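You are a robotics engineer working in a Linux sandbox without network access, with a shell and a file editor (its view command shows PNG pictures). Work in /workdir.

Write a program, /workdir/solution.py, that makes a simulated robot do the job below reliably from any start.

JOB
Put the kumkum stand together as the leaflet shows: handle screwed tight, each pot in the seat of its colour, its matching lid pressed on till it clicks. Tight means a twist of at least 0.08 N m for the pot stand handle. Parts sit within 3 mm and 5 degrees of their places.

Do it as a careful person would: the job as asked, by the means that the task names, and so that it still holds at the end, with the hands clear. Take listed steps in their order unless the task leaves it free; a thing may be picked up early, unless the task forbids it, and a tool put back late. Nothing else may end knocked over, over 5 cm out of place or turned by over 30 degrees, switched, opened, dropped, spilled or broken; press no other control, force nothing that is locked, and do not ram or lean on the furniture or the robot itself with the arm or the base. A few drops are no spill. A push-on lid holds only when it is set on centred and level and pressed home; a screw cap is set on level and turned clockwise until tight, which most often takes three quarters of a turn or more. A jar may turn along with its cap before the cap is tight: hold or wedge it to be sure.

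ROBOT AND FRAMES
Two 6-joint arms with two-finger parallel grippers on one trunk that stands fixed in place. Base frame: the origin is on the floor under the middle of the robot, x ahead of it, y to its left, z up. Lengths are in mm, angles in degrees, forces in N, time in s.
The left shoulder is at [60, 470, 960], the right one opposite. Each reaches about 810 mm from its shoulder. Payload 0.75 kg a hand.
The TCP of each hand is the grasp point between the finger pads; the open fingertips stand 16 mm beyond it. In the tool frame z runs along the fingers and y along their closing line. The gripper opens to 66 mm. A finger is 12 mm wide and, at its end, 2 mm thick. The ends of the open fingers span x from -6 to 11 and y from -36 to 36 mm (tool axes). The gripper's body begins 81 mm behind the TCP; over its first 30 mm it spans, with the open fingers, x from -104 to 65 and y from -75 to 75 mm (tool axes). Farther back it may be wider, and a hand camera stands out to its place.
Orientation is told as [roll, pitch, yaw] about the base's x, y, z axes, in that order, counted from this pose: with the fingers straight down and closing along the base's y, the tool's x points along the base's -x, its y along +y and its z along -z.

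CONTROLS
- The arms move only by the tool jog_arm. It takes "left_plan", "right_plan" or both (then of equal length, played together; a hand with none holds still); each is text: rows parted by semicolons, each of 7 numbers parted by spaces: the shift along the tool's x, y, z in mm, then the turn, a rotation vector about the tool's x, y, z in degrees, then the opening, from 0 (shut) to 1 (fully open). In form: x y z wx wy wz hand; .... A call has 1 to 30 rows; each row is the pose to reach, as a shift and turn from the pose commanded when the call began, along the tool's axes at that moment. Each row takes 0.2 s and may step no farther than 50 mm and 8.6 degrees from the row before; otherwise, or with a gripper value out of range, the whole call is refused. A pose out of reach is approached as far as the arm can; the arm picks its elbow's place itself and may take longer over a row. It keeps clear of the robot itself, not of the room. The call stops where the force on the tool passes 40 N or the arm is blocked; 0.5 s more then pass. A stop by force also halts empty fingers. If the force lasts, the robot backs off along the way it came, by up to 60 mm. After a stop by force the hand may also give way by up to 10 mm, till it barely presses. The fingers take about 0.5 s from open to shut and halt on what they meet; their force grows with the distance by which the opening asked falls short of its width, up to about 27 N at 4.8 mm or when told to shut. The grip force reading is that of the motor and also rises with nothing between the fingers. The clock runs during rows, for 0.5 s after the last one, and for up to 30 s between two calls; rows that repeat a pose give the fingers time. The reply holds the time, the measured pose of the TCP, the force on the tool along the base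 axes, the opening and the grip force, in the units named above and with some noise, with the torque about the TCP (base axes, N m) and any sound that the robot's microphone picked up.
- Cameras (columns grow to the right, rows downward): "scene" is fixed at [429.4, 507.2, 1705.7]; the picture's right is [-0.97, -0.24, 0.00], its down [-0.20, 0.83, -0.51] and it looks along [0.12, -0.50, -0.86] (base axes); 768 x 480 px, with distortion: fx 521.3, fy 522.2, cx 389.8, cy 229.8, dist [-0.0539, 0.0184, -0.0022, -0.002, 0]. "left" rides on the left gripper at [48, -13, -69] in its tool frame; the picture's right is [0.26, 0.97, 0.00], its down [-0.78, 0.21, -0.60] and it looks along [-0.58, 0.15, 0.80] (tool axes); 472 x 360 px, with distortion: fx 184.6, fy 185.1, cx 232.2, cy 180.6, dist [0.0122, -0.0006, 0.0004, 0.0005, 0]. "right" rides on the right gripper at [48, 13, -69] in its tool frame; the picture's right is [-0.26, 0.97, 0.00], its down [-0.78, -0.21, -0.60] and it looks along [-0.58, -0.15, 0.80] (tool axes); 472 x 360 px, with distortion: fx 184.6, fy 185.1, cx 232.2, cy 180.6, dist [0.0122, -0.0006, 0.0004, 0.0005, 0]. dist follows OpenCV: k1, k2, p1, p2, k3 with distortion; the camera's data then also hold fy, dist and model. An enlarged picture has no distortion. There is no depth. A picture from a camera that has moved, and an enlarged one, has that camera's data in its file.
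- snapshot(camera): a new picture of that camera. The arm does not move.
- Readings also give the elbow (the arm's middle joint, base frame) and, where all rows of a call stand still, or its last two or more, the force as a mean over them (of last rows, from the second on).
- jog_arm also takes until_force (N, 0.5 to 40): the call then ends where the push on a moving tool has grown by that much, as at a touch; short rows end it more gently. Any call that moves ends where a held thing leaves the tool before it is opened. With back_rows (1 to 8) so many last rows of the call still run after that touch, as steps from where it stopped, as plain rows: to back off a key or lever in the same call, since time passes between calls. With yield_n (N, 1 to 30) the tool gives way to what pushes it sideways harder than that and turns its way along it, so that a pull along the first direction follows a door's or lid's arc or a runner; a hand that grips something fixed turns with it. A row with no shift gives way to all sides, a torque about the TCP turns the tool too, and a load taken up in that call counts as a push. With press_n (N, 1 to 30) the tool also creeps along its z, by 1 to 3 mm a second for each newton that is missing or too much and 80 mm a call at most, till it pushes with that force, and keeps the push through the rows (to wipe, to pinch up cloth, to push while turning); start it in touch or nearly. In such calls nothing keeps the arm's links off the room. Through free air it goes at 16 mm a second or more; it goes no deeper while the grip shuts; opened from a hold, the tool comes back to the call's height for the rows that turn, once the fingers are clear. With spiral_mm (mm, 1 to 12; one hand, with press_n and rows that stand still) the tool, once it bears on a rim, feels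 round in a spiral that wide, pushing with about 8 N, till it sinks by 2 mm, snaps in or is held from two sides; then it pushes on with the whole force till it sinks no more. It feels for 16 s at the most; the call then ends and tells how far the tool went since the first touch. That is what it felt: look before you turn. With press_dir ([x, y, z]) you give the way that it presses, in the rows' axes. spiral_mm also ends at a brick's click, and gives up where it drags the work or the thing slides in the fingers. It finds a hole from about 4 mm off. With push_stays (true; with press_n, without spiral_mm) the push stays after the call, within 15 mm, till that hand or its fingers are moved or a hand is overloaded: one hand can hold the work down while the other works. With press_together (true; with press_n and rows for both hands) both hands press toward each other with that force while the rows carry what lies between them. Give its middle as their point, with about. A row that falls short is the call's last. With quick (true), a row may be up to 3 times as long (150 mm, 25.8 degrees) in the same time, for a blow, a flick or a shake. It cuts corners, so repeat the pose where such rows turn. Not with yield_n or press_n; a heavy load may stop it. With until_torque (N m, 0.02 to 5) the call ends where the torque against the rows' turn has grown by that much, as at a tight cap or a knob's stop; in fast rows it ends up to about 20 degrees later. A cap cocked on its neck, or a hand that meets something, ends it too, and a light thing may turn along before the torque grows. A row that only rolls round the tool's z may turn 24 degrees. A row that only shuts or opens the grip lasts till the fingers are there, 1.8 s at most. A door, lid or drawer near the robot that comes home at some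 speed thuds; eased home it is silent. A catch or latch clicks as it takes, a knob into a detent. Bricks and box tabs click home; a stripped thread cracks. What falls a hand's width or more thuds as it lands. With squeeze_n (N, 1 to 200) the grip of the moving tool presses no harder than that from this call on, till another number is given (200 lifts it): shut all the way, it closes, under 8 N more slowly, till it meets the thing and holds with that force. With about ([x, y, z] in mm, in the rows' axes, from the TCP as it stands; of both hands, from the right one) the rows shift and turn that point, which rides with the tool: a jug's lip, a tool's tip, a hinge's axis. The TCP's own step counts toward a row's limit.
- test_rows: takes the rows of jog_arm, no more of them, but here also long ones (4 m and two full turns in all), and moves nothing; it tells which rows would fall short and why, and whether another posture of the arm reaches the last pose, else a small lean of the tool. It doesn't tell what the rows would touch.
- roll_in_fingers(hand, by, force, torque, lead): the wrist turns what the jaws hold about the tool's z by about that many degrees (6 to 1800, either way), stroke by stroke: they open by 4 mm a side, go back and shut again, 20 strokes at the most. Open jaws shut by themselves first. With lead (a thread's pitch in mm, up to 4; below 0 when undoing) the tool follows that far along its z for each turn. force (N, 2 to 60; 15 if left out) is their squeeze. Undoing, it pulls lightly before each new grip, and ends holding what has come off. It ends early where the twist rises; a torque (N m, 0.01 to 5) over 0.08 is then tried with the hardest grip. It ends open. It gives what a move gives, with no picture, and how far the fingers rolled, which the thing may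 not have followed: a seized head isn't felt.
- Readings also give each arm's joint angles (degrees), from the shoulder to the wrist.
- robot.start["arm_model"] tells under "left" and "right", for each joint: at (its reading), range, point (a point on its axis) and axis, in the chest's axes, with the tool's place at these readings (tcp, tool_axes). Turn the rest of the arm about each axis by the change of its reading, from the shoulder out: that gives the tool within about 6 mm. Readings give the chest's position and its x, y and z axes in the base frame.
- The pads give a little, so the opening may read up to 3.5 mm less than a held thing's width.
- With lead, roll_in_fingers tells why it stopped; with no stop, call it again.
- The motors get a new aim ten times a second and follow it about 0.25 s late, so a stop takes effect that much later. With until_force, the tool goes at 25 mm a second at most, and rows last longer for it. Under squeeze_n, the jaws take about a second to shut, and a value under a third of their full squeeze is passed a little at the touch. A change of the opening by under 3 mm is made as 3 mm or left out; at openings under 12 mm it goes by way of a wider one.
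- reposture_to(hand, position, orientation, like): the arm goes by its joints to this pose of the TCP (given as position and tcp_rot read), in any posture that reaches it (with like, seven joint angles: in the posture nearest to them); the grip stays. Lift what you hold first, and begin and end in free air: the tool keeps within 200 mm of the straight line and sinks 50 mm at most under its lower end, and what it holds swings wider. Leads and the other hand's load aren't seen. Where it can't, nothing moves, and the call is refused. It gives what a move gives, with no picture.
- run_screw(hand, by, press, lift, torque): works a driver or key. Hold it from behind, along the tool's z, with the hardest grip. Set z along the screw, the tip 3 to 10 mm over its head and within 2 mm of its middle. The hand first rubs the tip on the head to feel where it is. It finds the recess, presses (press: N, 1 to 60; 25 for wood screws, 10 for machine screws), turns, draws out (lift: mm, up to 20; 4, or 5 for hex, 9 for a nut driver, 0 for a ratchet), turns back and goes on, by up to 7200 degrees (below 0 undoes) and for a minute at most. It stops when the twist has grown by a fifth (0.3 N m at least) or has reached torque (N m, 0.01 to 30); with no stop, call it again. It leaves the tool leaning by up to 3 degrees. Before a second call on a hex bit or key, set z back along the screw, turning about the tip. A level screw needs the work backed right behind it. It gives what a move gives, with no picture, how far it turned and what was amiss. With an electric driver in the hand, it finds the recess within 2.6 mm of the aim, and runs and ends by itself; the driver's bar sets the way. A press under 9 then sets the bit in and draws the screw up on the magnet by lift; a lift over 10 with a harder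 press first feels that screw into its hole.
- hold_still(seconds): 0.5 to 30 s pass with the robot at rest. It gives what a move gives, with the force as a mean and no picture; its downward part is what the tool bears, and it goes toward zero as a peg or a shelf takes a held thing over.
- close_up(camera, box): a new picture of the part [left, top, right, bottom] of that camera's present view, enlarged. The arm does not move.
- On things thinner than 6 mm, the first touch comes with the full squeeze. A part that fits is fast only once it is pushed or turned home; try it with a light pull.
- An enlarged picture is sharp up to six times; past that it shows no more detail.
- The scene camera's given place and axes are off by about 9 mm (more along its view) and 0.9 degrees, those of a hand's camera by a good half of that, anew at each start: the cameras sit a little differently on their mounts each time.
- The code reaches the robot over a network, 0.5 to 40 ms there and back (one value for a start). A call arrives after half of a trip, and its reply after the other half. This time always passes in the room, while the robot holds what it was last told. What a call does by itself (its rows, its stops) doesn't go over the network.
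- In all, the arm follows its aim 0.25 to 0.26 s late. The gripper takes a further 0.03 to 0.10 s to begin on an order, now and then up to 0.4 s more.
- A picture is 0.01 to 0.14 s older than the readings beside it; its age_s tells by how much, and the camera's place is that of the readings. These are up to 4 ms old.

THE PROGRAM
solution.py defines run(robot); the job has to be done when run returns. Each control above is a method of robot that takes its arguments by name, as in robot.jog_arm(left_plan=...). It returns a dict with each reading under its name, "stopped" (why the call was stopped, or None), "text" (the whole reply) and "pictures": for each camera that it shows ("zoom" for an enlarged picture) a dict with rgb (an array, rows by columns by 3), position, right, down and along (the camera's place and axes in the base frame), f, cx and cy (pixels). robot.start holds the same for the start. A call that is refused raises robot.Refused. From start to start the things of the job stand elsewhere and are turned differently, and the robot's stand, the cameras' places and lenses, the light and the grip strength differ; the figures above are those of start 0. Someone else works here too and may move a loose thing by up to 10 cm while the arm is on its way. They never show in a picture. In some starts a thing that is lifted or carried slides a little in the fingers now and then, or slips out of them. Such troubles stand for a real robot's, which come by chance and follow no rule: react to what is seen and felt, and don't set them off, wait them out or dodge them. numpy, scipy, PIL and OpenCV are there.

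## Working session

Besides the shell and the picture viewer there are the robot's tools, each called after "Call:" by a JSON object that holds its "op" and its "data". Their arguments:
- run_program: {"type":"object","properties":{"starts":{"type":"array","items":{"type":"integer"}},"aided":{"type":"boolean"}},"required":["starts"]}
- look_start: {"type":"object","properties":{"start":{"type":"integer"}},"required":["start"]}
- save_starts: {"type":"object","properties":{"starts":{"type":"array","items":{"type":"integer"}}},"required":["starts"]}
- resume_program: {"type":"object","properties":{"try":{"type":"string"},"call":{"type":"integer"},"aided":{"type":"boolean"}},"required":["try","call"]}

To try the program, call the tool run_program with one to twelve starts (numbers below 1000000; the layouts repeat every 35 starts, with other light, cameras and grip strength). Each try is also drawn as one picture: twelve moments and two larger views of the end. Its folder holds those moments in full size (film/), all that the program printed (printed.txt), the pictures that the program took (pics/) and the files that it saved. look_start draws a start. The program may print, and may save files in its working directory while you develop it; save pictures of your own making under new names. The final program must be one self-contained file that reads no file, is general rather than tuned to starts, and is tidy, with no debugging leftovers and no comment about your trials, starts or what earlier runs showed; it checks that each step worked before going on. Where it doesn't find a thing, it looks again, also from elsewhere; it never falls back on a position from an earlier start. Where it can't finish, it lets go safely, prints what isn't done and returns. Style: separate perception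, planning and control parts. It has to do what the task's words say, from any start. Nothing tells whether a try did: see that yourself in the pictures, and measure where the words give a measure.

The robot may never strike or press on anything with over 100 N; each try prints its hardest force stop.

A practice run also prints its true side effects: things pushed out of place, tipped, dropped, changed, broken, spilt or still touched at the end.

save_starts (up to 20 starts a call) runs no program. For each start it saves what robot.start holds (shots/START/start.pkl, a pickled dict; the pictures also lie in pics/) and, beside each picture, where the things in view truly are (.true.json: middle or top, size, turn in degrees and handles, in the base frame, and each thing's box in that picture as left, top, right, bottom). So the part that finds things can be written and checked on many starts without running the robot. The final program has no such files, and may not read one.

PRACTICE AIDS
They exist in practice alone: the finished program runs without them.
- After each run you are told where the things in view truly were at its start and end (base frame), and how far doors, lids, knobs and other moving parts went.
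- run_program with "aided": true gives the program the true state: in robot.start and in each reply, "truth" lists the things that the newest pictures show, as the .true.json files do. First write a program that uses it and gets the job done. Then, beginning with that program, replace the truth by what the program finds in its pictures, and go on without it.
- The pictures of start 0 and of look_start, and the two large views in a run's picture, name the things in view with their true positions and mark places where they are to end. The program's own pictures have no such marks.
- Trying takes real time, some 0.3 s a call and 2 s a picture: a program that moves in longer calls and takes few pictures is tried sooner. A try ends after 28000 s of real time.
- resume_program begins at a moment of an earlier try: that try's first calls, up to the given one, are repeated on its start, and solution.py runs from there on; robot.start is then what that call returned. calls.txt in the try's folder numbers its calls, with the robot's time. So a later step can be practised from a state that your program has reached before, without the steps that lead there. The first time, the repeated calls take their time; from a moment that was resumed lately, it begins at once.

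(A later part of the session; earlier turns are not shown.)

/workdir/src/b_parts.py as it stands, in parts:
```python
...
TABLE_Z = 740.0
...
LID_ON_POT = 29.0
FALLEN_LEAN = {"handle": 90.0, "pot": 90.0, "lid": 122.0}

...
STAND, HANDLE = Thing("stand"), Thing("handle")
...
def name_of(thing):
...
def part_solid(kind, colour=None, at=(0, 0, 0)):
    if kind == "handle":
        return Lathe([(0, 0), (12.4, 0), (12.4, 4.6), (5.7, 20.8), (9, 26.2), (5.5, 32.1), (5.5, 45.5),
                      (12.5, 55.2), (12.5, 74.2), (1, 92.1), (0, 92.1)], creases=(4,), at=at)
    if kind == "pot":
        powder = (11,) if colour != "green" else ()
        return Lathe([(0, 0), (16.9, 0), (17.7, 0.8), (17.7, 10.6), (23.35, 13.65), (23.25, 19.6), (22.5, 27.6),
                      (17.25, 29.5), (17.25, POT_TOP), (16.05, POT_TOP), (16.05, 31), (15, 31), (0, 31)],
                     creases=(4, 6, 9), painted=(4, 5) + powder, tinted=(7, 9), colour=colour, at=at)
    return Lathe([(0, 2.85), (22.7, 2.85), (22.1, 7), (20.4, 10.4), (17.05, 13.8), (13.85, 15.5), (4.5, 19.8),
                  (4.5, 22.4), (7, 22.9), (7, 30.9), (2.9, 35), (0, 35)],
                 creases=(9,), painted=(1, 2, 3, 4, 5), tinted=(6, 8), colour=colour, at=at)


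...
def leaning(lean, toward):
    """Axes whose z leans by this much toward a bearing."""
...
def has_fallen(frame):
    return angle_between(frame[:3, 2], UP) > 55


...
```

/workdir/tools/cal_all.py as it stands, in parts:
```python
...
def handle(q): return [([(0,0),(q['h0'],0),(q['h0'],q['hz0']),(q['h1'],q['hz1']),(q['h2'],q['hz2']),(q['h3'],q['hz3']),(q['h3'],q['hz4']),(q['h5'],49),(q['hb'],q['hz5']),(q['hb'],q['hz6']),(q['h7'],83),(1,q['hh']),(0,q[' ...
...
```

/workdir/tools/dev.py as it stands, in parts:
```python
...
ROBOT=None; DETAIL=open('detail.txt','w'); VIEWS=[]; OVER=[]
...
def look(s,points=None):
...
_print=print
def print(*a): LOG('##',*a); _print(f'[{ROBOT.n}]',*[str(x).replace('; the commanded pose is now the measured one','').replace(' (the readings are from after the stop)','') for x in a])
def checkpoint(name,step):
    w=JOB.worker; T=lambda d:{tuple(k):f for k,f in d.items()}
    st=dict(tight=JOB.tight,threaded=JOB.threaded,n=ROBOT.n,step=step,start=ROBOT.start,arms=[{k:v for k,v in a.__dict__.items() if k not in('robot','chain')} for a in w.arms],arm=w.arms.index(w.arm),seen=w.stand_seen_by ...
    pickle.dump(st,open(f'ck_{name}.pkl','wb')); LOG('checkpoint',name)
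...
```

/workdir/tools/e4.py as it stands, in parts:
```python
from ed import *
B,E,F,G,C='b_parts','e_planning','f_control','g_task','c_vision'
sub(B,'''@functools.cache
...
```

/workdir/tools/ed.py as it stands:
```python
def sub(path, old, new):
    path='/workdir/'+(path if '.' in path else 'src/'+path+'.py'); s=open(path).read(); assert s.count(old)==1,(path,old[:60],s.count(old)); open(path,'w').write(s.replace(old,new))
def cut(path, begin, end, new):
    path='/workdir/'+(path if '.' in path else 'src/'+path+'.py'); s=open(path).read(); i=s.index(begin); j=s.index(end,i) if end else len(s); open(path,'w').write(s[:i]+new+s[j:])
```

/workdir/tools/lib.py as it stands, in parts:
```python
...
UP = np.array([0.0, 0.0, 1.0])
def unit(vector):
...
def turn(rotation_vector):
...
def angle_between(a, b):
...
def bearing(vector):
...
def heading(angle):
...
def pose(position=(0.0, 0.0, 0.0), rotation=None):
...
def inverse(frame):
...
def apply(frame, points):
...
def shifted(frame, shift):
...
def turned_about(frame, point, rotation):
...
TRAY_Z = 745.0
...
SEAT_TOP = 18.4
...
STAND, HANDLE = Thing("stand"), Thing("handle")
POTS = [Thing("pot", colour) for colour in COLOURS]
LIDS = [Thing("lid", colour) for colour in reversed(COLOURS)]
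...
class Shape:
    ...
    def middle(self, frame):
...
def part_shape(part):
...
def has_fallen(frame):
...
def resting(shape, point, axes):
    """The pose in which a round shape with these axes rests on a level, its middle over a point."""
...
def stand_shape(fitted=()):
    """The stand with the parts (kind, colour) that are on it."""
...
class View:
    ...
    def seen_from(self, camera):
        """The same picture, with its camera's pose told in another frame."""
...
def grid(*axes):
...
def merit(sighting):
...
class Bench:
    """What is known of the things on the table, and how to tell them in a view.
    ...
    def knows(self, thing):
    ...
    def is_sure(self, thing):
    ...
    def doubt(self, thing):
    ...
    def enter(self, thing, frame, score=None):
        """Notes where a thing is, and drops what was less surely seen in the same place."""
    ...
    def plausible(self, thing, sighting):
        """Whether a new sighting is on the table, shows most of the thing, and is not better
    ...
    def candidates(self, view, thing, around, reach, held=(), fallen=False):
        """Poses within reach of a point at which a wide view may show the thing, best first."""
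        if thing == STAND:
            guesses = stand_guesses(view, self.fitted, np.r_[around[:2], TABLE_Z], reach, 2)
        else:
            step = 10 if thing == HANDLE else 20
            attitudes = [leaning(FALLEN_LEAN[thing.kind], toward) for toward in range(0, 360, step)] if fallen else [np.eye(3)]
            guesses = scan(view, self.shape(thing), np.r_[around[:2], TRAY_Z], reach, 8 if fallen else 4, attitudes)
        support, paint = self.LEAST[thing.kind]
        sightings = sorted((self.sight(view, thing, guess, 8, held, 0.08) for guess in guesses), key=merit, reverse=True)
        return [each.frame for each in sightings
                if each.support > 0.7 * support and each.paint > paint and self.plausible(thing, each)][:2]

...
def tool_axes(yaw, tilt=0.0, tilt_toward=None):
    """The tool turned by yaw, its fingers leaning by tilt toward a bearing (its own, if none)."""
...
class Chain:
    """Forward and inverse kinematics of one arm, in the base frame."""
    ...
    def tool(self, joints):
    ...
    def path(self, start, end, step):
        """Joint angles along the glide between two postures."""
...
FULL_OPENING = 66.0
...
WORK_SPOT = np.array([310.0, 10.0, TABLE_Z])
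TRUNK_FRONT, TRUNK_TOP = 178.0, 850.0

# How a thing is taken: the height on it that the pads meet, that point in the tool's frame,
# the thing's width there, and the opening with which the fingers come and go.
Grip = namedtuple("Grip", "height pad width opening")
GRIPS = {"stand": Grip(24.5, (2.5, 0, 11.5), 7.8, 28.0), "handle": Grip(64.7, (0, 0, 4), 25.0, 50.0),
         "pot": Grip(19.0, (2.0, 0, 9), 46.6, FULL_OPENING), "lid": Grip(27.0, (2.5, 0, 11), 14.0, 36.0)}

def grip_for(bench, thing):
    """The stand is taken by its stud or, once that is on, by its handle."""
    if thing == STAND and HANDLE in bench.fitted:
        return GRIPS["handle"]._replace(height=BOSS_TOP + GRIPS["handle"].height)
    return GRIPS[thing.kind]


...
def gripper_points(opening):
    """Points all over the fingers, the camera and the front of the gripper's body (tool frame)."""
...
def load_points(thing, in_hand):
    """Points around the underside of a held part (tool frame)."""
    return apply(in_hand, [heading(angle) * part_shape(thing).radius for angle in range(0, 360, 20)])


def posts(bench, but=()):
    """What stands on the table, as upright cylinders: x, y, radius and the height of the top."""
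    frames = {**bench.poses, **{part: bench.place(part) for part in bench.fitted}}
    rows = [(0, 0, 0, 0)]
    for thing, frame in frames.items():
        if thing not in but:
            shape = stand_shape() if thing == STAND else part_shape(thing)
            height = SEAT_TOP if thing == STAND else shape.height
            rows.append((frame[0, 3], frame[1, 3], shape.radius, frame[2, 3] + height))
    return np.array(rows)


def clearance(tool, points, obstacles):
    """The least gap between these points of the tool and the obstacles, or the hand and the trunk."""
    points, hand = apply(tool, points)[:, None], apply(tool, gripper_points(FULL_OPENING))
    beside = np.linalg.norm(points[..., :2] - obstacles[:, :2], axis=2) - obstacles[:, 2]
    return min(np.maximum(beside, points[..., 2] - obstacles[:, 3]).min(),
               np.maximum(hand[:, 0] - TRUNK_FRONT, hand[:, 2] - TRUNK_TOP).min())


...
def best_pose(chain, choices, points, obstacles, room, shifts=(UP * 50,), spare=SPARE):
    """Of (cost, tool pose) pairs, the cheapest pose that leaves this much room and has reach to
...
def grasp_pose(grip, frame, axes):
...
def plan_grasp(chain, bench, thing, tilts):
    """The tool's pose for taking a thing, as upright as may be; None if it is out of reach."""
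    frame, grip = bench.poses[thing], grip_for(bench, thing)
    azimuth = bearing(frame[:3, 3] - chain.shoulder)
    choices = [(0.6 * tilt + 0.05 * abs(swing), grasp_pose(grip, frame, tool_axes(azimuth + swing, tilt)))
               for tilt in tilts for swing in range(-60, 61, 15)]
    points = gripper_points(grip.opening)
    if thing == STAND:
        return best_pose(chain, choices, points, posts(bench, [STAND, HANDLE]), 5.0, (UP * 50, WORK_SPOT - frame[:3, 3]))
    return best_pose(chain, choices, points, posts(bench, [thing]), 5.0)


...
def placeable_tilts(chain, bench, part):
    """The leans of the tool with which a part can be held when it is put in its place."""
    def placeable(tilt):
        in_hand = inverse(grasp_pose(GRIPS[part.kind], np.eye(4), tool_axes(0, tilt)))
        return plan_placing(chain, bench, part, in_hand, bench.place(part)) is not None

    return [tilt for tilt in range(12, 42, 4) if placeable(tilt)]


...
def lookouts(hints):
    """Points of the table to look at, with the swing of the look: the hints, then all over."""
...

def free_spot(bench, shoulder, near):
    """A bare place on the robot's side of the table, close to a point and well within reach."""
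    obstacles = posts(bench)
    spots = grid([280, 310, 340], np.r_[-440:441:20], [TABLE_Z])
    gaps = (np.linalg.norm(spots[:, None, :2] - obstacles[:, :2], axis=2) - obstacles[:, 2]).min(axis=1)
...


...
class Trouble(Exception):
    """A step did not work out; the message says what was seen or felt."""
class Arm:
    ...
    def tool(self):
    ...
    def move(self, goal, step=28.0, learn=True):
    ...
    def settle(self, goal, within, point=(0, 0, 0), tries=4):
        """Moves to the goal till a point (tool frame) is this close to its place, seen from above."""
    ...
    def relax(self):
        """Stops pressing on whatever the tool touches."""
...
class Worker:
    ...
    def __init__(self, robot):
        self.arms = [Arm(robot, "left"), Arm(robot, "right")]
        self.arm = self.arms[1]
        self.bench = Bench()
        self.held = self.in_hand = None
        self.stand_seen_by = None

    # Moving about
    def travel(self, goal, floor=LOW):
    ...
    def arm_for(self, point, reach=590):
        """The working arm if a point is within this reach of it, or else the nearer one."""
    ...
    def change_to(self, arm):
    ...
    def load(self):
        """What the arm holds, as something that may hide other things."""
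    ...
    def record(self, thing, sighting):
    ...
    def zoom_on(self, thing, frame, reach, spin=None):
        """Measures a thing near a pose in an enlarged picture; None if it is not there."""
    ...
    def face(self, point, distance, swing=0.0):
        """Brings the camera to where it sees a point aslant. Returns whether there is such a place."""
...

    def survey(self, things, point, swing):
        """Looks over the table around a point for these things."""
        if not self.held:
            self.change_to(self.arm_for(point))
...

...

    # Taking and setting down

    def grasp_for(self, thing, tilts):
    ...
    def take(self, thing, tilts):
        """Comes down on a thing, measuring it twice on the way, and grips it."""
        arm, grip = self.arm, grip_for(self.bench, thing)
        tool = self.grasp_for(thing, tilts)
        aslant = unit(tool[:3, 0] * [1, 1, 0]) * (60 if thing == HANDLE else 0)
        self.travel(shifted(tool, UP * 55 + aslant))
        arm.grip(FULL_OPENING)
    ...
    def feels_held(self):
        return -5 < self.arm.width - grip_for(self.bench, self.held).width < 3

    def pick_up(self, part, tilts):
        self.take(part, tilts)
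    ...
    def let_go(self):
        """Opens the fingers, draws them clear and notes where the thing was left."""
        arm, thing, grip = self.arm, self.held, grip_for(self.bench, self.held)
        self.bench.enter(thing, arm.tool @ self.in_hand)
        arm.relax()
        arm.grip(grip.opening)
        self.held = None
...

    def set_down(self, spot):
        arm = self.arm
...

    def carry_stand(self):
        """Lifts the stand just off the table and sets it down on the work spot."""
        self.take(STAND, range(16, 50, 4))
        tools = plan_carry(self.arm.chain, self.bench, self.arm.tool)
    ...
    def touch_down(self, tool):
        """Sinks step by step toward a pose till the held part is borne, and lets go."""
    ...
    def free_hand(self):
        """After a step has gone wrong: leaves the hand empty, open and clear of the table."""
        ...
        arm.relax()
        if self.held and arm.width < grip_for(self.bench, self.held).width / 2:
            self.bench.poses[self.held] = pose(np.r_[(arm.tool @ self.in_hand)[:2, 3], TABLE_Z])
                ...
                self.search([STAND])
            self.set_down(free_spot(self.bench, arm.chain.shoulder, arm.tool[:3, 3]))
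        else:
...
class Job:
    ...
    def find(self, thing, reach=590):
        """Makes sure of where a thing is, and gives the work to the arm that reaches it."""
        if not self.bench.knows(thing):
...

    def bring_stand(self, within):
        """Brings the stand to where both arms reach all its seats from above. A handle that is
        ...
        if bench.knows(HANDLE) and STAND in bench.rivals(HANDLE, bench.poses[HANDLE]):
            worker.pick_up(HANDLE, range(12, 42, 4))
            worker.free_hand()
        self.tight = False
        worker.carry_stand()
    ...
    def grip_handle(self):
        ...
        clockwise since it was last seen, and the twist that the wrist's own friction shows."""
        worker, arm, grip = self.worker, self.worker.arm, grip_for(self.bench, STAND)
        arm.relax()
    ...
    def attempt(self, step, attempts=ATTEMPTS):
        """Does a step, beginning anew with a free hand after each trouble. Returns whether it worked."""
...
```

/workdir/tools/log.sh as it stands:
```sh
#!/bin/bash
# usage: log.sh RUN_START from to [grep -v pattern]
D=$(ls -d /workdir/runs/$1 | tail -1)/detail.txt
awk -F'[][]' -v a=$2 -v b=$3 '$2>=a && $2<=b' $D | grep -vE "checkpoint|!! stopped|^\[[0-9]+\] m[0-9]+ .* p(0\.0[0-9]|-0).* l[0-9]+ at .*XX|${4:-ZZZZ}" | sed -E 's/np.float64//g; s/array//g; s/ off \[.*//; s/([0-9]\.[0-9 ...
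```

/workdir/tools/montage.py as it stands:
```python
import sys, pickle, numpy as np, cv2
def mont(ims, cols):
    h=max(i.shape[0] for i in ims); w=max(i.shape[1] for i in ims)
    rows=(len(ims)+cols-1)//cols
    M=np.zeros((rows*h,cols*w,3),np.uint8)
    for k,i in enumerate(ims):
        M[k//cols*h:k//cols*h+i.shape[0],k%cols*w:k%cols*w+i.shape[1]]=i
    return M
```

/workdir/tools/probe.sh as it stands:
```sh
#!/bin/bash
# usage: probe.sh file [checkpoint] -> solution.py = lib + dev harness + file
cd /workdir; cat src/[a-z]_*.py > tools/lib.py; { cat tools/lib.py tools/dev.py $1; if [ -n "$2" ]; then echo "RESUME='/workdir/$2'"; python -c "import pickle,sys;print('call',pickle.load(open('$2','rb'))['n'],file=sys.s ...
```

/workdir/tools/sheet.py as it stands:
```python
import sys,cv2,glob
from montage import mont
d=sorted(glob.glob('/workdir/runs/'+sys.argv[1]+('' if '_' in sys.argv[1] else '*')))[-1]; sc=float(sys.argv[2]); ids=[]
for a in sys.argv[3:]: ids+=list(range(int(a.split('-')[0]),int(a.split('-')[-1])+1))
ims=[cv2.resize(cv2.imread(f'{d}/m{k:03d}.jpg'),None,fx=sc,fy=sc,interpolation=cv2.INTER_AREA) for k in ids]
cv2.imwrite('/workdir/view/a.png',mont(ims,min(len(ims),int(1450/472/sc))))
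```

View /workdir/view/a.png

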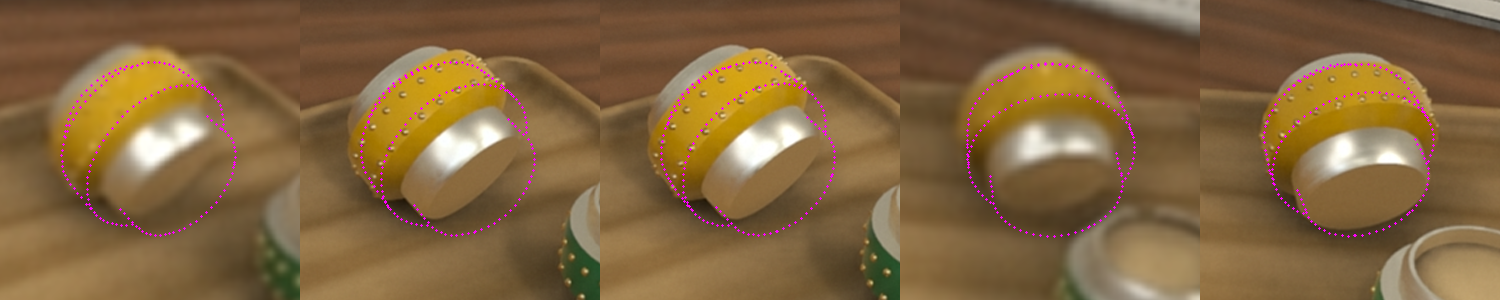

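```bash
cd /workdir/tools && cat > e5.py <<'EOF'
from ed import *
B,E,F,G,C='b_parts','e_planning','f_control','g_task','c_vision'
sub(B,'''FALLEN_LEAN = {"handle": 90.0, "pot": 90.0, "lid": 122.0}''','''FALLEN_LEANS = {"handle": (90,), "pot": (66, 92), "lid": (122,)}''')
sub(B,'creases=(4, 6, 9), painted=(4, 5) + powder','creases=(2, 3, 4, 6, 9), painted=(3, 4, 5) + powder')
sub(B,'UP) > 55','UP) > 45')
sub(C,'''            step = 10 if thing == HANDLE else 20
            attitudes = [leaning(FALLEN_LEAN[thing.kind], toward) for toward in range(0, 360, step)] if fallen else [np.eye(3)]
''','''            attitudes = [leaning(lean, toward) for lean in FALLEN_LEANS[thing.kind]
                         for toward in range(0, 360, 10 if thing == HANDLE else 24)] if fallen else [np.eye(3)]
''')
EOF
python e5.py; cd ..; tools/probe.sh tools/none.py; python tools/t_fall.py 040_start3 pot yellow 310 333 1 | cut -c1-150; python - <<'EOF'
import pickle
V=pickle.load(open('/workdir/runs/030_start3/views.pkl','rb')); print(V[-1]['n'])
EOF
grep -n "Trouble" runs/030_start3/printed.txt | cut -c1-100
```

```text
310 [582. 190.] 24s [558. 234. 768.] L66 az29 s0.58 p0.71 | [551. 231. 766.] L90 az11 s0.47 p0.63
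311 [581. 191.] 15s [557. 235. 769.] L66 az29 s0.64 p0.87 | [551. 239. 774.] L64 az153 s0.30 p0.61
312 [581. 191.] 15s [557. 235. 769.] L66 az29 s0.63 p0.87 | [561. 233. 766.] L63 az107 s0.32 p0.49
315 [581. 268.] 24s [557. 234. 766.] L66 az27 s0.69 p0.52 | [543. 230. 769.] L85 az18 s0.62 p0.54
316 [581. 268.] 14s [556. 235. 767.] L66 az29 s0.73 p0.80 | [561. 235. 764.] L86 az23 s0.44 p0.44
317 [581. 268.] 14s [556. 235. 767.] L66 az29 s0.73 p0.80 | [560. 235. 764.] L86 az23 s0.43 p0.46
320 [654. 209.] 20s [573. 230. 756.] L62 az33 s0.59 p0.81 | [573. 230. 756.] L62 az33 s0.58 p0.83
321 [654. 209.] 15s [557. 234. 769.] L66 az29 s0.68 p0.88 | [557. 234. 769.] L66 az29 s0.69 p0.86
326 [ 652. -233.] 21s 
329 [643.  40.] 21s [586. 240. 762.] L72 az39 s0.62 p0.61 | [591. 247. 757.] L79 az33 s0.60 p0.57
330 [645.  42.] 9s [579. 223. 772.] L65 az26 s0.62 p0.75 | [579. 222. 772.] L66 az26 s0.63 p0.74
333 [ 450. -100.] 27s 
341
1:[65] Trouble: the left arm stopped: stopped in row 14 (left hand): the held thing left the tool
2:[84] Trouble: the left arm stopped: stopped in row 17 (left hand): the held thing left the tool
3:[254] Trouble: the fingers closed to 0.0 mm on the handle
4:[274] Trouble: the fingers closed to 0.0 mm on the stand
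5:[292] Trouble: the fingers closed to 0.0 mm on the stand
6:[309] Trouble: the fingers closed to 0.0 mm on the stand
7:[327] Trouble: the fingers closed to 0.0 mm on the stand
8:[345] Trouble: the fingers closed to 0.0 mm on the stand
```

```bash
cd /workdir && sed -i 's/b.fitted=tuple(Thing(\*f) for f in v\[.fitted.\])/b.fitted=tuple(Thing(*f) for f in v["fitted"] if Thing(*f)!=th)/' tools/t_fall.py && python tools/t_fall.py 030_start3 handle - 258 345 2 | cut -c1-150
```

```text
262 [439.  86.] 17s [539. 228. 778.] L101 az35 s0.69 p0.25
267 [408.  75.] 17s [530. -40. 753.] L88 az62 s0.79 p0.25 | [531. -40. 752.] L89 az61 s0.79 p0.25
281 [440.  86.] 18s 
286 [402.  73.] 17s [531. -43. 751.] L90 az61 s0.83 p0.25 | [530. -43. 751.] L90 az61 s0.81 p0.25
299 [440.  86.] 17s [612. 321. 752.] L87 az-175 s0.49 p0.25 | [580. 332. 747.] L86 az-5 s0.60 p0.25
303 [403.  70.] 17s [531. -44. 751.] L90 az61 s0.81 p0.25 | [530. -44. 751.] L90 az61 s0.80 p0.25
316 [440.  81.] 17s [614. 323. 747.] L91 az155 s0.48 p0.25 | [580. 331. 746.] L89 az-2 s0.53 p0.25
321 [404.  74.] 17s [531. -44. 751.] L90 az61 s0.76 p0.25 | [543. -55. 736.] L93 az-126 s0.45 p0.25
334 [441.  84.] 17s [596. 303. 756.] L85 az-175 s0.45 p0.25 | [460. 134. 773.] L99 az100 s0.46 p0.25
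339 [402.  71.] 17s [533. -45. 750.] L91 az61 s0.76 p0.25 | [532. -45. 750.] L91 az61 s0.75 p0.25
```

```bash
cd /workdir/tools && cat > e6.py <<'EOF'
from ed import *
B,E,F,G,C='b_parts','e_planning','f_control','g_task','c_vision'
sub(E,'''

def grip_for(bench, thing):
    """The stand is taken by its stud or, once that is on, by its handle."""
''','''FALLEN_GRIPS = {"handle": Grip(64.7, (2.5, 0, 10), 25.0, 40.0), "pot": GRIPS["pot"],
                "lid": Grip(5.0, (2.5, 0, 9), 45.4, FULL_OPENING)}

# The leans at which a part may be let go, to drop onto its underside.
SAFE_LEANS = {"handle": (0,), "pot": (0, 12, 24), "lid": (20, 35, 48)}


def grip_for(bench, thing):
    """The stand is taken by its stud or, once that is on, by its handle."""
    if has_fallen(bench.poses[thing]):
        return FALLEN_GRIPS[thing.kind]
''')
sub(E,'''    """Points around the underside of a held part (tool frame)."""
    return apply(in_hand, [heading(angle) * part_shape(thing).radius for angle in range(0, 360, 20)])
''','''    """Points around the underside and at the top of a held part (tool frame)."""
    shape = part_shape(thing)
    return apply(in_hand, [heading(angle) * shape.radius for angle in range(0, 360, 20)] + [UP * shape.height])
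''')
sub(E,'''        if thing not in but:
            shape = stand_shape() if thing == STAND else part_shape(thing)
            height = SEAT_TOP if thing == STAND else shape.height
            rows.append((frame[0, 3], frame[1, 3], shape.radius, frame[2, 3] + height))
    return np.array(rows)
''','''        shape = stand_shape() if thing == STAND else part_shape(thing)
        x, y, z = shape.middle(frame)
        if thing in but:
            continue
        if has_fallen(frame):
            rows.append((x, y, max(shape.radius, shape.height / 2) + 4, z + shape.radius))
        else:
            rows.append((x, y, shape.radius, frame[2, 3] + (SEAT_TOP if thing == STAND else shape.height)))
    return np.array(rows)
''')
sub(E,'''    """The least gap between these points of the tool and the obstacles, or the hand and the trunk."""''',
'''    """The least gap between these points of the tool and the obstacles, between the hand and the
    trunk, or between the gripper's body and the table."""''')
sub(E,'''    points, hand = apply(tool, points)[:, None], apply(tool, gripper_points(FULL_OPENING))
''','''    gripper = gripper_points(FULL_OPENING)
    points, hand = apply(tool, points)[:, None], apply(tool, gripper)
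''')
sub(E,'''hand[:, 2] - TRUNK_TOP).min())''','''hand[:, 2] - TRUNK_TOP).min(),
               hand[gripper[:, 2] < -50, 2].min() - TRAY_Z)''')
sub(E,'''def free_spot(bench, shoulder, near):
    """A bare place on the robot's side of the table, close to a point and well within reach."""
    obstacles = posts(bench)
''','''def plan_laying(chain, bench, part, tool, frame, upright):
    """The tool's pose for putting down a fallen part that it holds at this pose: upright, or else
    still lying, but with its top toward the arm. None if there is none."""
    spot = free_spot(bench, part, chain.shoulder, tool[:3, 3])
    lean, toward = angle_between(frame[:3, 2], UP), bearing(frame[:3, 2])
    level = turn(-UP * toward) @ leaning(lean, toward).T @ frame[:3, :3]
    if upright:
        attitudes = itertools.product(SAFE_LEANS[part.kind], range(0, 360, 15))
    else:
        attitudes = [(lean, bearing(chain.shoulder - spot) + swing) for swing in LAYING_SWINGS]
    tools = [(lean, resting(part_shape(part), spot, leaning(lean, toward) @ turn(UP * toward) @ level) @ inverse(frame) @ tool)
             for lean, toward in attitudes]
    choices = [(0.4 * lean + 0.3 * angle_between(each[:3, 2], -UP), each) for lean, each in tools]
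    return best_pose(chain, choices, gripper_points(FALLEN_GRIPS[part.kind].opening), posts(bench, [part]), 5.0, spare=8.0)


def plan_fallen_grasp(chain, bench, part):
    """The tool's pose for taking a fallen part so that it can be put down upright or, failing
    that, laid better; None if it is out of reach."""
    frame, grip = bench.poses[part], FALLEN_GRIPS[part.kind]
    toward = bearing(frame[:3, 2])
    tools = [grasp_pose(grip, frame, tool_axes(toward + flip, tilt, toward + 180))
             for tilt in (20, 30, 10, 40, 48, 0, -12, -24, -36) for flip in (0, 180)]
    points, obstacles = gripper_points(grip.opening), posts(bench, [part])
    tools = [tool for tool in tools if best_pose(chain, [(0, tool)], points, obstacles, 3.0, spare=8.0) is not None]
    return next((tool for upright in (True, False) for tool in tools
                 if plan_laying(chain, bench, part, tool, frame, upright) is not None), None)


def free_spot(bench, part, shoulder, near):
    """A bare place for a part on the robot's side of the table, close to a point and well within reach."""
    obstacles = posts(bench, [part])
''')
sub(E,'''
# The leans at''','''LAYING_SWINGS = (30, -30, 50, -50)

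# The leans at''')
sub(E,'''    frame, grip = bench.poses[thing], grip_for(bench, thing)
    azimuth =''','''    frame, grip = bench.poses[thing], grip_for(bench, thing)
    if has_fallen(frame):
        return plan_fallen_grasp(chain, bench, thing)
    azimuth =''')
EOF
python e6.py; cd ..; tools/probe.sh tools/none.py; cat > tools/t_right.py <<'EOF'
import pickle,sys,time,collections
sys.path.insert(0,'/workdir/tools')
from lib import *
import lib
st=pickle.load(open('/workdir/runs/030_start2/ck_1_1.pkl','rb'))['start']; C=[Chain(st,s) for s in('left','right')]
print(C[0].limits.round().tolist())
def bench():
    b=Bench(); b.enter(STAND,pose(WORK_SPOT)); return b
for th,L in((HANDLE,90),(POTS[0],66),(POTS[0],92),(LIDS[0],122)):
  for p in([330,-150,740],[420,-120,740],[500,-220,745],[580,-250,745]):
    row=''; c=C[1]
    for az in range(0,360,15):
        b=bench(); f=resting(part_shape(th),np.array(p,float),leaning(L,bearing(c.shoulder-p)+az)); b.enter(th,f)
        g=plan_fallen_grasp(c,b,th)
        row+='.' if g is None else 'U' if plan_laying(c,b,th,g,f,True) is not None else 't'
    print(th.kind,L,p[:2],row)
EOF
time python tools/t_right.py
```

```text
[[-175.0, 175.0], [-104.0, 70.0], [2.0, 178.0], [-175.0, 175.0], [-105.0, 126.0], [-175.0, 175.0]]
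handle 90 [330, -150] tUUUUUUUUUUUUUUUUUUUUUtt
handle 90 [420, -120] tUUUUUUUUUUUUUUUUUUUUUUU
handle 90 [500, -220] tUUUUUUUUUUUUUUUUUUUUUUU
handle 90 [580, -250] UUUUUUUUtttttttttUUUUUUU
pot 66 [330, -150] UUUUUUUUUUUUUUUUUUUUUUUU
pot 66 [420, -120] UUUUUUUUUUUUUUUUUUUUUUUU
pot 66 [500, -220] UUUUUUUUUUUUUUUUUUUUUUUU
pot 66 [580, -250] UUUUUUUUUUUUUUUUUUUUUUUU
pot 92 [330, -150] tUUUUUUUUUUUUUUUUUUUUUUt
pot 92 [420, -120] tUUUUUUUUUUUUUUUUUUUUUUU
pot 92 [500, -220] tUUUUUUUUUUUUUUUUUUUUUUU
pot 92 [580, -250] UUUUUUUtttttttttttUUUUUU
lid 122 [330, -150] ttUUUUUUUUUUUUUUUUUUUUUt
lid 122 [420, -120] ttUUUUUUUUtttttUUUUUUUUt
lid 122 [500, -220] tUUUUUUUUUtttttUUUUUUUUU
lid 122 [580, -250] tUUUUUUtttttttttttUUUUUU
real	0m51.359s
user	0m51.221s
sys	0m0.042s
```

```bash
cd /workdir/tools && cat > e7.py <<'EOF'
from ed import *
B,E,F,G,C='b_parts','e_planning','f_control','g_task','c_vision'
sub(E,'"lid": (20, 35, 48)}','"lid": (0, 20, 35, 48)}')
cut(E,'def plan_laying(','    lean, toward = angle','''def plan_laying(chain, bench, part, tool, frame, opening, upright):
    """The tool's pose for putting down on a free spot a part that it holds at this pose: upright,
    or else leaning as it does, but with its top toward the arm. None if there is no such pose."""
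    spot = free_spot(bench, part, chain.shoulder, tool[:3, 3])
''')
sub(E,'gripper_points(FALLEN_GRIPS[part.kind].opening), posts','gripper_points(opening), posts')
sub(E,'tool, frame, upright) is not None), None)','tool, frame, grip.opening, upright) is not None), None)')
sub(G,'''        self.held = self.in_hand = None
''','''        self.held = self.in_hand = self.grip = None
''')
cut(G,'    def survey(self','    # Taking and setting down','''    def survey(self, things, point, swing, fallen):
        """Looks over the table around a point for these things, standing or also fallen."""
        if not self.held:
            self.change_to(self.arm_for(point))
        if not self.face(point, 280, swing):
            return
        arm, bench = self.arm, self.bench
        view = arm.look(point + grid([-130, 130], [-150, 150], [0, 70]))
        for thing, lying in itertools.product(things, (False, True)[:1 + fallen]):
            if bench.is_sure(thing):
                continue
            for frame in bench.candidates(view.seen_from(arm.tool @ arm.mount), thing, point, 190, self.load(), lying):
                sighting = None if bench.is_sure(thing) else self.zoom_on(thing, frame, 10)
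                if sighting and bench.plausible(thing, sighting) and merit(sighting) > bench.merits.get(thing, 0.0):
                    self.record(thing, sighting)

    def search(self, things):
        """Looks from one place after another till these things are found."""
        bench = self.bench
        hints = [bench.poses[thing][:3, 3] for thing in things if thing in bench.poses]
        for thing in things:
            bench.doubt(thing)
        for count, (point, swing) in enumerate(lookouts(hints), 1):
            self.survey(things, point, swing, STAND not in things)
            if all(map(bench.is_sure, things)) or (count > 2 and all(map(bench.knows, things))):
                return
        raise Trouble(", ".join(name_of(thing) for thing in things if not bench.knows(thing)) + " could not be found")

''')
sub(G,'''        arm, grip = self.arm, grip_for(self.bench, thing)
        tool = self.grasp_for(thing, tilts)
        aslant = unit(tool[:3, 0] * [1, 1, 0]) * (60 if thing == HANDLE else 0)
''','''        arm = self.arm
        grip = self.grip = grip_for(self.bench, thing)
        tool = self.grasp_for(thing, tilts)
        aslant = unit(tool[:3, 0] * [1, 1, 0]) * (60 if grip is GRIPS["handle"] else 0)
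''')
sub(G,'self.arm.width - grip_for(self.bench, self.held).width < 3','self.arm.width - self.grip.width < 3')
sub(G,'    def pick_up(self, part, tilts):','    def pick_up(self, part, tilts=PART_TILTS):')
sub(G,'''        arm, thing, grip = self.arm, self.held, grip_for(self.bench, self.held)
        self.bench.enter(thing, arm.tool @ self.in_hand)
        arm.relax()
        arm.grip(grip.opening)''','''        arm = self.arm
        self.bench.enter(self.held, arm.tool @ self.in_hand)
        arm.relax()
        arm.grip(self.grip.opening)''')
cut(G,'    def set_down(self, spot):','    def carry_stand','''    def set_down(self):
        """Puts the held part on a free spot, upright if that can be done."""
        arm, part = self.arm, self.held
        for upright in (True, False):
            tool = plan_laying(arm.chain, self.bench, part, arm.tool, arm.tool @ self.in_hand, self.grip.opening, upright)
            if tool is not None:
                self.travel(shifted(tool, UP * 22))
                arm.settle(shifted(tool, UP * 12), 2.0)
                self.touch_down(tool)
                return self.bench.doubt(part)
        raise Trouble(f"{name_of(part)} cannot be set down")

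''')
sub(G,'arm.width < grip_for(self.bench, self.held).width / 2','arm.width < self.grip.width / 2')
sub(G,'self.set_down(free_spot(self.bench, arm.chain.shoulder, arm.tool[:3, 3]))','self.set_down()')
cut(G,'''        """Makes sure of where a thing is, and gives''','    def bring_stand','''        """Makes sure of where a thing is, stands it up if it has fallen, and gives the work to
        the arm that reaches it."""
        bench, worker = self.bench, self.worker
        for _ in range(4):
            if not bench.knows(thing):
                worker.search([thing])
            worker.change_to(worker.arm_for(bench.poses[thing][:3, 3], reach))
            if not has_fallen(bench.poses[thing]):
                return
            worker.pick_up(thing)
            worker.set_down()
        raise Trouble(f"{name_of(thing)} does not stay upright")

''')
sub(G,'''            worker.pick_up(HANDLE, range(12, 42, 4))
            worker.free_hand()
''','''            worker.pick_up(HANDLE)
            worker.set_down()
''')
sub(G,'worker, arm, grip = self.worker, self.worker.arm, grip_for(self.bench, STAND)','worker, arm, grip = self.worker, self.worker.arm, self.worker.grip')
sub(G,'self.take(STAND, range(16, 50, 4))','self.take(STAND, STAND_TILTS)')
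sub(E,'return [tilt for tilt in range(12, 42, 4) if placeable(tilt)]','return [tilt for tilt in PART_TILTS if placeable(tilt)]')
sub(E,'''TRUNK_FRONT, TRUNK_TOP = 178.0, 850.0
''','''TRUNK_FRONT, TRUNK_TOP = 178.0, 850.0
PART_TILTS, STAND_TILTS = range(12, 42, 4), range(16, 50, 4)
''')
EOF
python e7.py; cd ..; sed -i 's/dict(tight=JOB.tight,/dict(grip=w.grip and tuple(w.grip),tight=JOB.tight,/; s/w.in_hand=st\[.in_hand.\]$/w.in_hand=st["in_hand"]; w.grip=st.get("grip") and Grip(*st["grip"])/' tools/dev.py
cat > tools/p10.py <<'EOF'
def drop(j,part,height,tilt,spot=None):
    w=j.worker; j.find(part); a=w.arm; w.pick_up(part)
    T=shifted(a.tool,UP*height)
    if spot is not None: T[:2,3]=spot
    w.travel(T); T=turned_about(a.tool,a.tool[:3,3],turn(a.tool[:3,1]*tilt)); a.move(T); a.grip(66.)
    w.bench.poses[part]=pose(np.r_[a.tool[:2,3],TABLE_Z]); w.held=None; w.free_hand()
    t=[x for x in ROBOT.snapshot(camera='scene')['truth'] if x['name'].replace('powder ','').replace('pot lid','lid').replace('pot stand ','')==name_of(part)[4:]]
    _print('dropped',name_of(part),t and (t[0]['centre'],t[0]['tilt']))
def probe(j):
    j.bring_stand(40)
    for part,height,tilt,spot in DROPS:
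        drop(j,part,height,tilt,spot); checkpoint(f'drop_{part.kind}_{part.colour}',1)
        j.attempt(lambda:j.find(part),3); F=j.bench.poses.get(part); _print(ROBOT.n,name_of(part),F is not None and (F[:3,3],round(angle_between(F[:3,2],UP))))
DROPS=[(HANDLE,20,-25,(470,-80)),(LIDS[0],70,-40,(440,-100)),(POTS[0],50,-35,(430,90))]
EOF
tools/probe.sh tools/none.py; python tools/smoke.py; tools/probe.sh tools/p10.py runs/040_start11/ck_1_1.pkl
```

```text
unbound set()first jog ok
call 37
```

Call:
{"op": "resume_program", "data": {"try": "040_start11", "call": 37, "aided": true}}

```text
start 11: the program ran to its end; ended at 260 s after 98 calls; force stops 0; side effects: green pot lid is still touched; picture: runs/041_start11/film.png
truly, at the start (base frame, mm): three-seat pot stand middle [528.0, -17.0, 754.0], turned -86.0 degrees; red powder pot middle [481.0, 243.0, 762.0], turned -93.0 degrees; yellow powder pot middle [559.0, 238.0, 762.0], turned -93.0 degrees; green powder pot middle [476.0, 153.0, 762.0], turned -93.0 degrees; pot stand handle middle [579.0, -307.0, 791.0], turned -96.0 degrees; red pot lid middle [502.0, -299.0, 763.0], turned -96.0 degrees; yellow pot lid middle [511.0, -209.0, 763.0], turned -96.0 degrees; green pot lid middle [589.0, -218.0, 763.0], turned -96.0 degrees; pot lid tray middle [544.0, -258.0, 748.0], turned -96.0 degrees; powder pot tray middle [517.0, 195.0, 746.0], turned -93.0 degrees
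truly, at the end (base frame, mm): three-seat pot stand middle [326.0, 16.0, 754.0], turned -89.0 degrees; red powder pot middle [481.0, 243.0, 762.0], turned -93.0 degrees; yellow powder pot middle [559.0, 238.0, 762.0], turned -93.0 degrees; green powder pot middle [476.0, 153.0, 762.0], turned -93.0 degrees; pot stand handle middle [346.0, -152.0, 786.0], turned -179.0 degrees; red pot lid middle [500.0, -299.0, 763.0], turned -97.0 degrees; yellow pot lid middle [510.0, -210.0, 763.0], turned -97.0 degrees; green pot lid middle [439.0, -96.0, 854.0], turned -97.0 degrees; pot lid tray middle [543.0, -259.0, 748.0], turned -97.0 degrees; powder pot tray middle [517.0, 195.0, 746.0], turned -93.0 degrees; kumkum stand leaflet middle [806.0, -33.0, 873.0], turned -96.0 degrees
dropped the handle ([447.0, -100.0, 752.0], 89)
118 the handle (array([ 343.2, -156.9,  740.1]), 0)
[135]     ~~~~^^^^^^^^^^^^^^^^^^^^^^^^^
  File "solution.py", line 1973, in drop
    w.travel(T); T=turned_about(a.tool,a.tool[:3,3],turn(a.tool[:3,1]*tilt)); a.move(T); a.grip(66.)
                                                                              ~~~~~~^^^
  File "solution.py", line 1269, in move
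    raise Trouble(f"the {self.side} arm does not reach {goal[:3, 3].round()}")
<run_path>.Trouble: the right arm does not reach [440. -99. 876.]

[135] real 186
```

```bash
cd /workdir && python - <<'EOF'
s=open('tools/p10.py').read()
a=s.index("    w=j.worker; j.find(part)"); b=s.index("    w.bench.poses[part]")
s=s[:a]+'''    w=j.worker; j.find(part); a=w.arm; w.pick_up(part,[36,40])
    T=best_pose(a.chain,[(0,pose(np.r_[spot,TABLE_Z+height],tool_axes(yaw,tilt))) for yaw in range(0,360,15)],gripper_points(66),posts(w.bench),5.,spare=8.)
    w.travel(T); a.grip(66.)
'''+s[b:]
s=s[:s.index('DROPS=')]+"DROPS=[(LIDS[0],55,-55,(440,-100)),(POTS[0],45,-50,(430,90)),(LIDS[1],70,-58,(400,-330))]\n"
open('tools/p10.py','w').write(s)
EOF
tools/probe.sh tools/p10.py runs/040_start11/ck_1_1.pkl
```

```text
call 37
```

Call:
{"op": "resume_program", "data": {"try": "040_start11", "call": 37, "aided": true}}

```text
start 11: the program ran to its end; ended at 141 s after 38 calls; force stops 0; side effects: green pot lid is still touched; picture: runs/042_start11/film.png
truly, at the start (base frame, mm): three-seat pot stand middle [528.0, -17.0, 754.0], turned -86.0 degrees; red powder pot middle [481.0, 243.0, 762.0], turned -93.0 degrees; yellow powder pot middle [559.0, 238.0, 762.0], turned -93.0 degrees; green powder pot middle [476.0, 153.0, 762.0], turned -93.0 degrees; pot stand handle middle [579.0, -307.0, 791.0], turned -96.0 degrees; red pot lid middle [502.0, -299.0, 763.0], turned -96.0 degrees; yellow pot lid middle [511.0, -209.0, 763.0], turned -96.0 degrees; green pot lid middle [589.0, -218.0, 763.0], turned -96.0 degrees; pot lid tray middle [544.0, -258.0, 748.0], turned -96.0 degrees; powder pot tray middle [517.0, 195.0, 746.0], turned -93.0 degrees
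truly, at the end (base frame, mm): three-seat pot stand middle [324.0, 16.0, 754.0], turned -89.0 degrees; red powder pot middle [481.0, 243.0, 762.0], turned -93.0 degrees; yellow powder pot middle [559.0, 238.0, 762.0], turned -93.0 degrees; green powder pot middle [476.0, 153.0, 762.0], turned -93.0 degrees; pot stand handle middle [579.0, -307.0, 791.0], turned -96.0 degrees; red pot lid middle [502.0, -299.0, 763.0], turned -96.0 degrees; yellow pot lid middle [511.0, -209.0, 763.0], turned -96.0 degrees; green pot lid middle [588.0, -218.0, 782.0], turned -96.0 degrees; pot lid tray middle [544.0, -258.0, 748.0], turned -96.0 degrees; kumkum stand leaflet middle [806.0, -33.0, 873.0], turned -96.0 degrees; powder pot tray middle [517.0, 195.0, 746.0], turned -93.0 degrees
[75] , line 1110, in plan_route
    lowest = floor + max(tool[2, 3] - apply(tool, points)[:, 2].min() for tool in (start, goal))
                     ~~~^^^^^^^^^^^^^^^^^^^^^^^^^^^^^^^^^^^^^^^^^^^^^^^^^^^^^^^^^^^^^^^^^^^^^^^^
  File "solution.py", line 1110, in <genexpr>
    lowest = floor + max(tool[2, 3] - apply(tool, points)[:, 2].min() for tool in (start, goal))
                         ~~~~^^^^^^
TypeError: 'NoneType' object is not subscriptable

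[75] real 63
```

```bash
cd /workdir && cat > tools/t_x.py <<'EOF'
import pickle,sys
sys.path.insert(0,'/workdir/tools')
from lib import *
st=pickle.load(open('/workdir/runs/030_start2/ck_1_1.pkl','rb'))['start']; C=[Chain(st,s) for s in('left','right')]
b=Bench(); b.enter(STAND,pose(WORK_SPOT))
for c,spot in((C[1],(440,-100)),(C[0],(430,90)),(C[1],(400,-330))):
    print([(tilt,h) for tilt in(-40,-45,-50,-55) for h in(55,75) if best_pose(c,[(0,pose(np.r_[spot,TABLE_Z+h],tool_axes(yaw,tilt))) for yaw in range(0,360,15)],gripper_points(66),posts(b),5.,spare=8.) is not None])
EOF
python tools/t_x.py; W=120 tools/log.sh 042_start11 60 76 "m[0-9]|settle" | head
```

```text
[(-40, 55), (-40, 75), (-45, 55), (-45, 75), (-50, 55), (-50, 75), (-55, 55), (-55, 75)]
[(-40, 55), (-40, 75), (-45, 55), (-45, 75), (-50, 55), (-50, 75), (-55, 55), (-55, 75)]
[(-40, 55), (-40, 75), (-45, 55), (-45, 75), (-50, 55), (-50, 75), (-55, 55), (-55, 75)]
[60] grip 65.9 0.0
[61] record the stand 1.17 [310.3 12.7 740.2] 0
[61] > pick_up the green lid
[61] > take the green lid
[61] grasp (([585.6, -220.5, 784. ]), 36, ([32.4, 43.9, 85.1, -46.7, 29.1, 74.3]))
[61] route [[306, 11, 821], [586, -220, 839]] 0.0s
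[64] grip 65.9 0.0
[65] record the green lid 1.40 [585.8 -222.7 745.6] -1
[65] grasp (([580.9, -222.5, 783. ]), 36, ([32.5, 43.3, 86.7, -48. , 28.6, 75.9]))
[67] record the green lid 1.36 [584.7 -222.2 745.5] -1
```

```bash
cd /workdir && sed -i 's/\[(0,pose(np.r_\[spot,TABLE_Z+height\],tool_axes(yaw,tilt))) for yaw in range(0,360,15)\]/[(dh+abs(dx),pose(np.r_[spot[0]+dx,spot[1],TABLE_Z+height+dh],tool_axes(yaw,tilt))) for yaw in range(0,360,15) for dh in(0,15,30,50) for dx in(0,-30,30)]/' tools/p10.py && tools/probe.sh tools/p10.py runs/040_start11/ck_1_1.pkl
```

```text
call 37
```

Call:
{"op": "resume_program", "data": {"try": "040_start11", "call": 37, "aided": true}}

```text
start 11: the program ran to its end; ended at 726 s after 255 calls; force stops 0; side effects: none; picture: runs/043_start11/film.png
truly, at the start (base frame, mm): three-seat pot stand middle [528.0, -17.0, 754.0], turned -86.0 degrees; red powder pot middle [481.0, 243.0, 762.0], turned -93.0 degrees; yellow powder pot middle [559.0, 238.0, 762.0], turned -93.0 degrees; green powder pot middle [476.0, 153.0, 762.0], turned -93.0 degrees; pot stand handle middle [579.0, -307.0, 791.0], turned -96.0 degrees; red pot lid middle [502.0, -299.0, 763.0], turned -96.0 degrees; yellow pot lid middle [511.0, -209.0, 763.0], turned -96.0 degrees; green pot lid middle [589.0, -218.0, 763.0], turned -96.0 degrees; pot lid tray middle [544.0, -258.0, 748.0], turned -96.0 degrees; powder pot tray middle [517.0, 195.0, 746.0], turned -93.0 degrees
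truly, at the end (base frame, mm): three-seat pot stand middle [324.0, 17.0, 754.0], turned -87.0 degrees; red powder pot middle [404.0, 201.0, 757.0], turned 59.0 degrees; yellow powder pot middle [559.0, 238.0, 762.0], turned -93.0 degrees; green powder pot middle [476.0, 153.0, 762.0], turned -93.0 degrees; pot stand handle middle [579.0, -307.0, 791.0], turned -96.0 degrees; red pot lid middle [502.0, -299.0, 763.0], turned -96.0 degrees; yellow pot lid middle [354.0, -279.0, 758.0], turned -151.0 degrees; green pot lid middle [367.0, -164.0, 758.0], turned 55.0 degrees; powder pot tray middle [517.0, 195.0, 746.0], turned -93.0 degrees; pot lid tray middle [544.0, -258.0, 748.0], turned -96.0 degrees
dropped the green lid ([453.0, -100.0, 753.0], 124)
124 the green lid (array([ 364.6, -168.1,  738.9]), 1)
dropped the red pot ([413.0, 64.0, 763.0], 67)
[177] Trouble: the left arm stopped: stopped in row 6 (left hand): the held thing left the tool
[202] Trouble: the red pot is out of reach
[227] Trouble: the red pot is out of reach
227 the red pot (array([252.6,  85.9, 753.2]), 63)
dropped the yellow lid ([418.0, -330.0, 753.0], 124)
292 the yellow lid (array([ 350.1, -282.6,  738.1]), 1)
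[292] real 753
```

```bash
cd /workdir && W=125 tools/log.sh 043_start11 164 204 "settle|grip [0-9]| s0\.[0-4]" | cut -c1-150 | head -48
```

```text
[164] m45 red r23 s0.88 p0.86 l389 at [408.6 48. 755.2] d [-1.7 -1.1 -1.6 0.3 -0.1 -0. ]
[164] record the red pot 1.31 [408.6 48. 755.2] -4
[173] m46 red r23 s0.87 p0.87 l282 at [-12.5 -0.2 17.3] d [1.1 -0.1 -0.8 0.1 0.3 0.4]
[173] > set_down 
[173] route [[411, 66, 804], [310, 138, 804], [345, 185, 804]] 0.0s
[177] ## Trouble: the left arm stopped: stopped in row 6 (left hand): the held thing left the tool; the commanded pose is now
[177] > free_hand 
[181] > search ['red pot']
[181] > survey ['red pot'] [352.7 180.7 745. ]
[181] route [[359, 177, 895], [276, 275, 900]] 0.0s
[185] m48 red r23 s0.57 p0.19 l434 at [399.4 206.1 742.7] d [1.6 -1.6 -2.3 1.7 1.5 -2.8]
[186] record the red pot 0.60 [399.8 205.4 743.2] 1
[187] record the red pot 0.70 [276.9 89.5 755.1] -1
[187] m60 red r23 s0.50 p0.64 l218 at [279.7 93. 760. ] d [0.8 -9.7 -0.8 1.6 1.2 9.7]
[187] > survey ['red pot'] [352.7 180.7 745. ]
[187] route [[277, 275, 899], [236, 214, 900]] 0.0s
[190] m62 red r23 s0.57 p0.18 l443 at [388.3 204.9 731.5] d [14.5 0.2 -13.5 -0.4 3.4 0.1]
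[190] m63 red r23 s0.59 p0.01 l277 at [277.5 -24. 735.1] d [5.7 -9.7 -9.9 2.3 3.4 6.4]
[190] m64 red r23 s0.53 p0.01 l364 at [345.4 29.2 729. ] d [10.6 -16.6 -16. 1.4 3.9 -0.4]
[192] record the red pot 0.75 [244.2 104.9 763.8] 0
[193] record the red pot 0.77 [242.5 98.6 754.1] 32
[194] > survey ['red pot'] [510. 220. 745.]
[194] route [[232, 219, 898], [411, 290, 900]] 0.0s
[197] m80 red r23 s0.60 p0.02 l274 at [472.9 153.6 745. ] d [-1.1 -0.4 0. -3.5 -0.3 0.1]
[199] > pick_up the red pot
[199] > take the red pot
[199] grasp (([260. , 84.9, 769.6]), 20, ([59.3, 44.6, 80.9, 7.5, 73.3, 17.9]))
[199] route [[413, 289, 901], [260, 85, 825]] 0.0s
[202] record the red pot 0.77 [260.3 84.8 755.3] 9
[202] grasp False
[202] ## Trouble: the red pot is out of reach
[202] > free_hand 
```

```bash
cd /workdir/tools && W=125 ./log.sh 043_start11 185 187 | grep -E "m[0-9]+" | cut -c1-70; python sheet.py 043_start11 0.7 46 48 51 60
```

```text
[185] m47 red r23 s0.34 p0.42 l305 at [276.7 80.4 746.7] d [-1.1 -1.3 
[185] m48 red r23 s0.57 p0.19 l434 at [399.4 206.1 742.7] d [1.6 -1.6 
[185] m49 red r23 s0.47 p0.02 l451 at [479.9 157. 744.8] d [4.2 -2.7 -
[185] m50 red r23 s0.23 p0.02 l302 at [441.4 278.4 747.2] d [-7.3 -4.3
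[186] m51 red r23 s0.49 p0.22 l424 at [399.7 205.3 743.1] d [0.3 -0.8 
[187] m52 red r23 s0.49 p0.42 l287 at [276.9 89.5 755.1] d [0.3 9.1 8.
[187] m53 red r23 s0.34 p0.83 l214 at [291.4 67. 769.2] d [-3.2 14. 8.
[187] m54 red r23 s0.43 p0.80 l158 at [297.4 47.8 771.9] d [-1. 5.1 3.
[187] m55 red r23 s0.39 p0.56 l236 at [277.5 49.2 760.9] d [-4.9 1.2 0
[187] m56 red r23 s0.44 p0.79 l198 at [296.4 73.4 772.9] d [-6.2 16. 1
[187] m57 red r23 s0.46 p0.83 l133 at [302.2 41.9 763.9] d [-4.5 -11.7
[187] m58 red r23 s0.31 p0.70 l103 at [292.7 22.9 757.6] d [4.1 -14.6 
[187] m59 red r23 s0.44 p0.64 l115 at [281.1 48.6 772.4] d [-3.3 4.3 3
[187] m60 red r23 s0.50 p0.64 l218 at [279.7 93. 760. ] d [0.8 -9.7 -0
```

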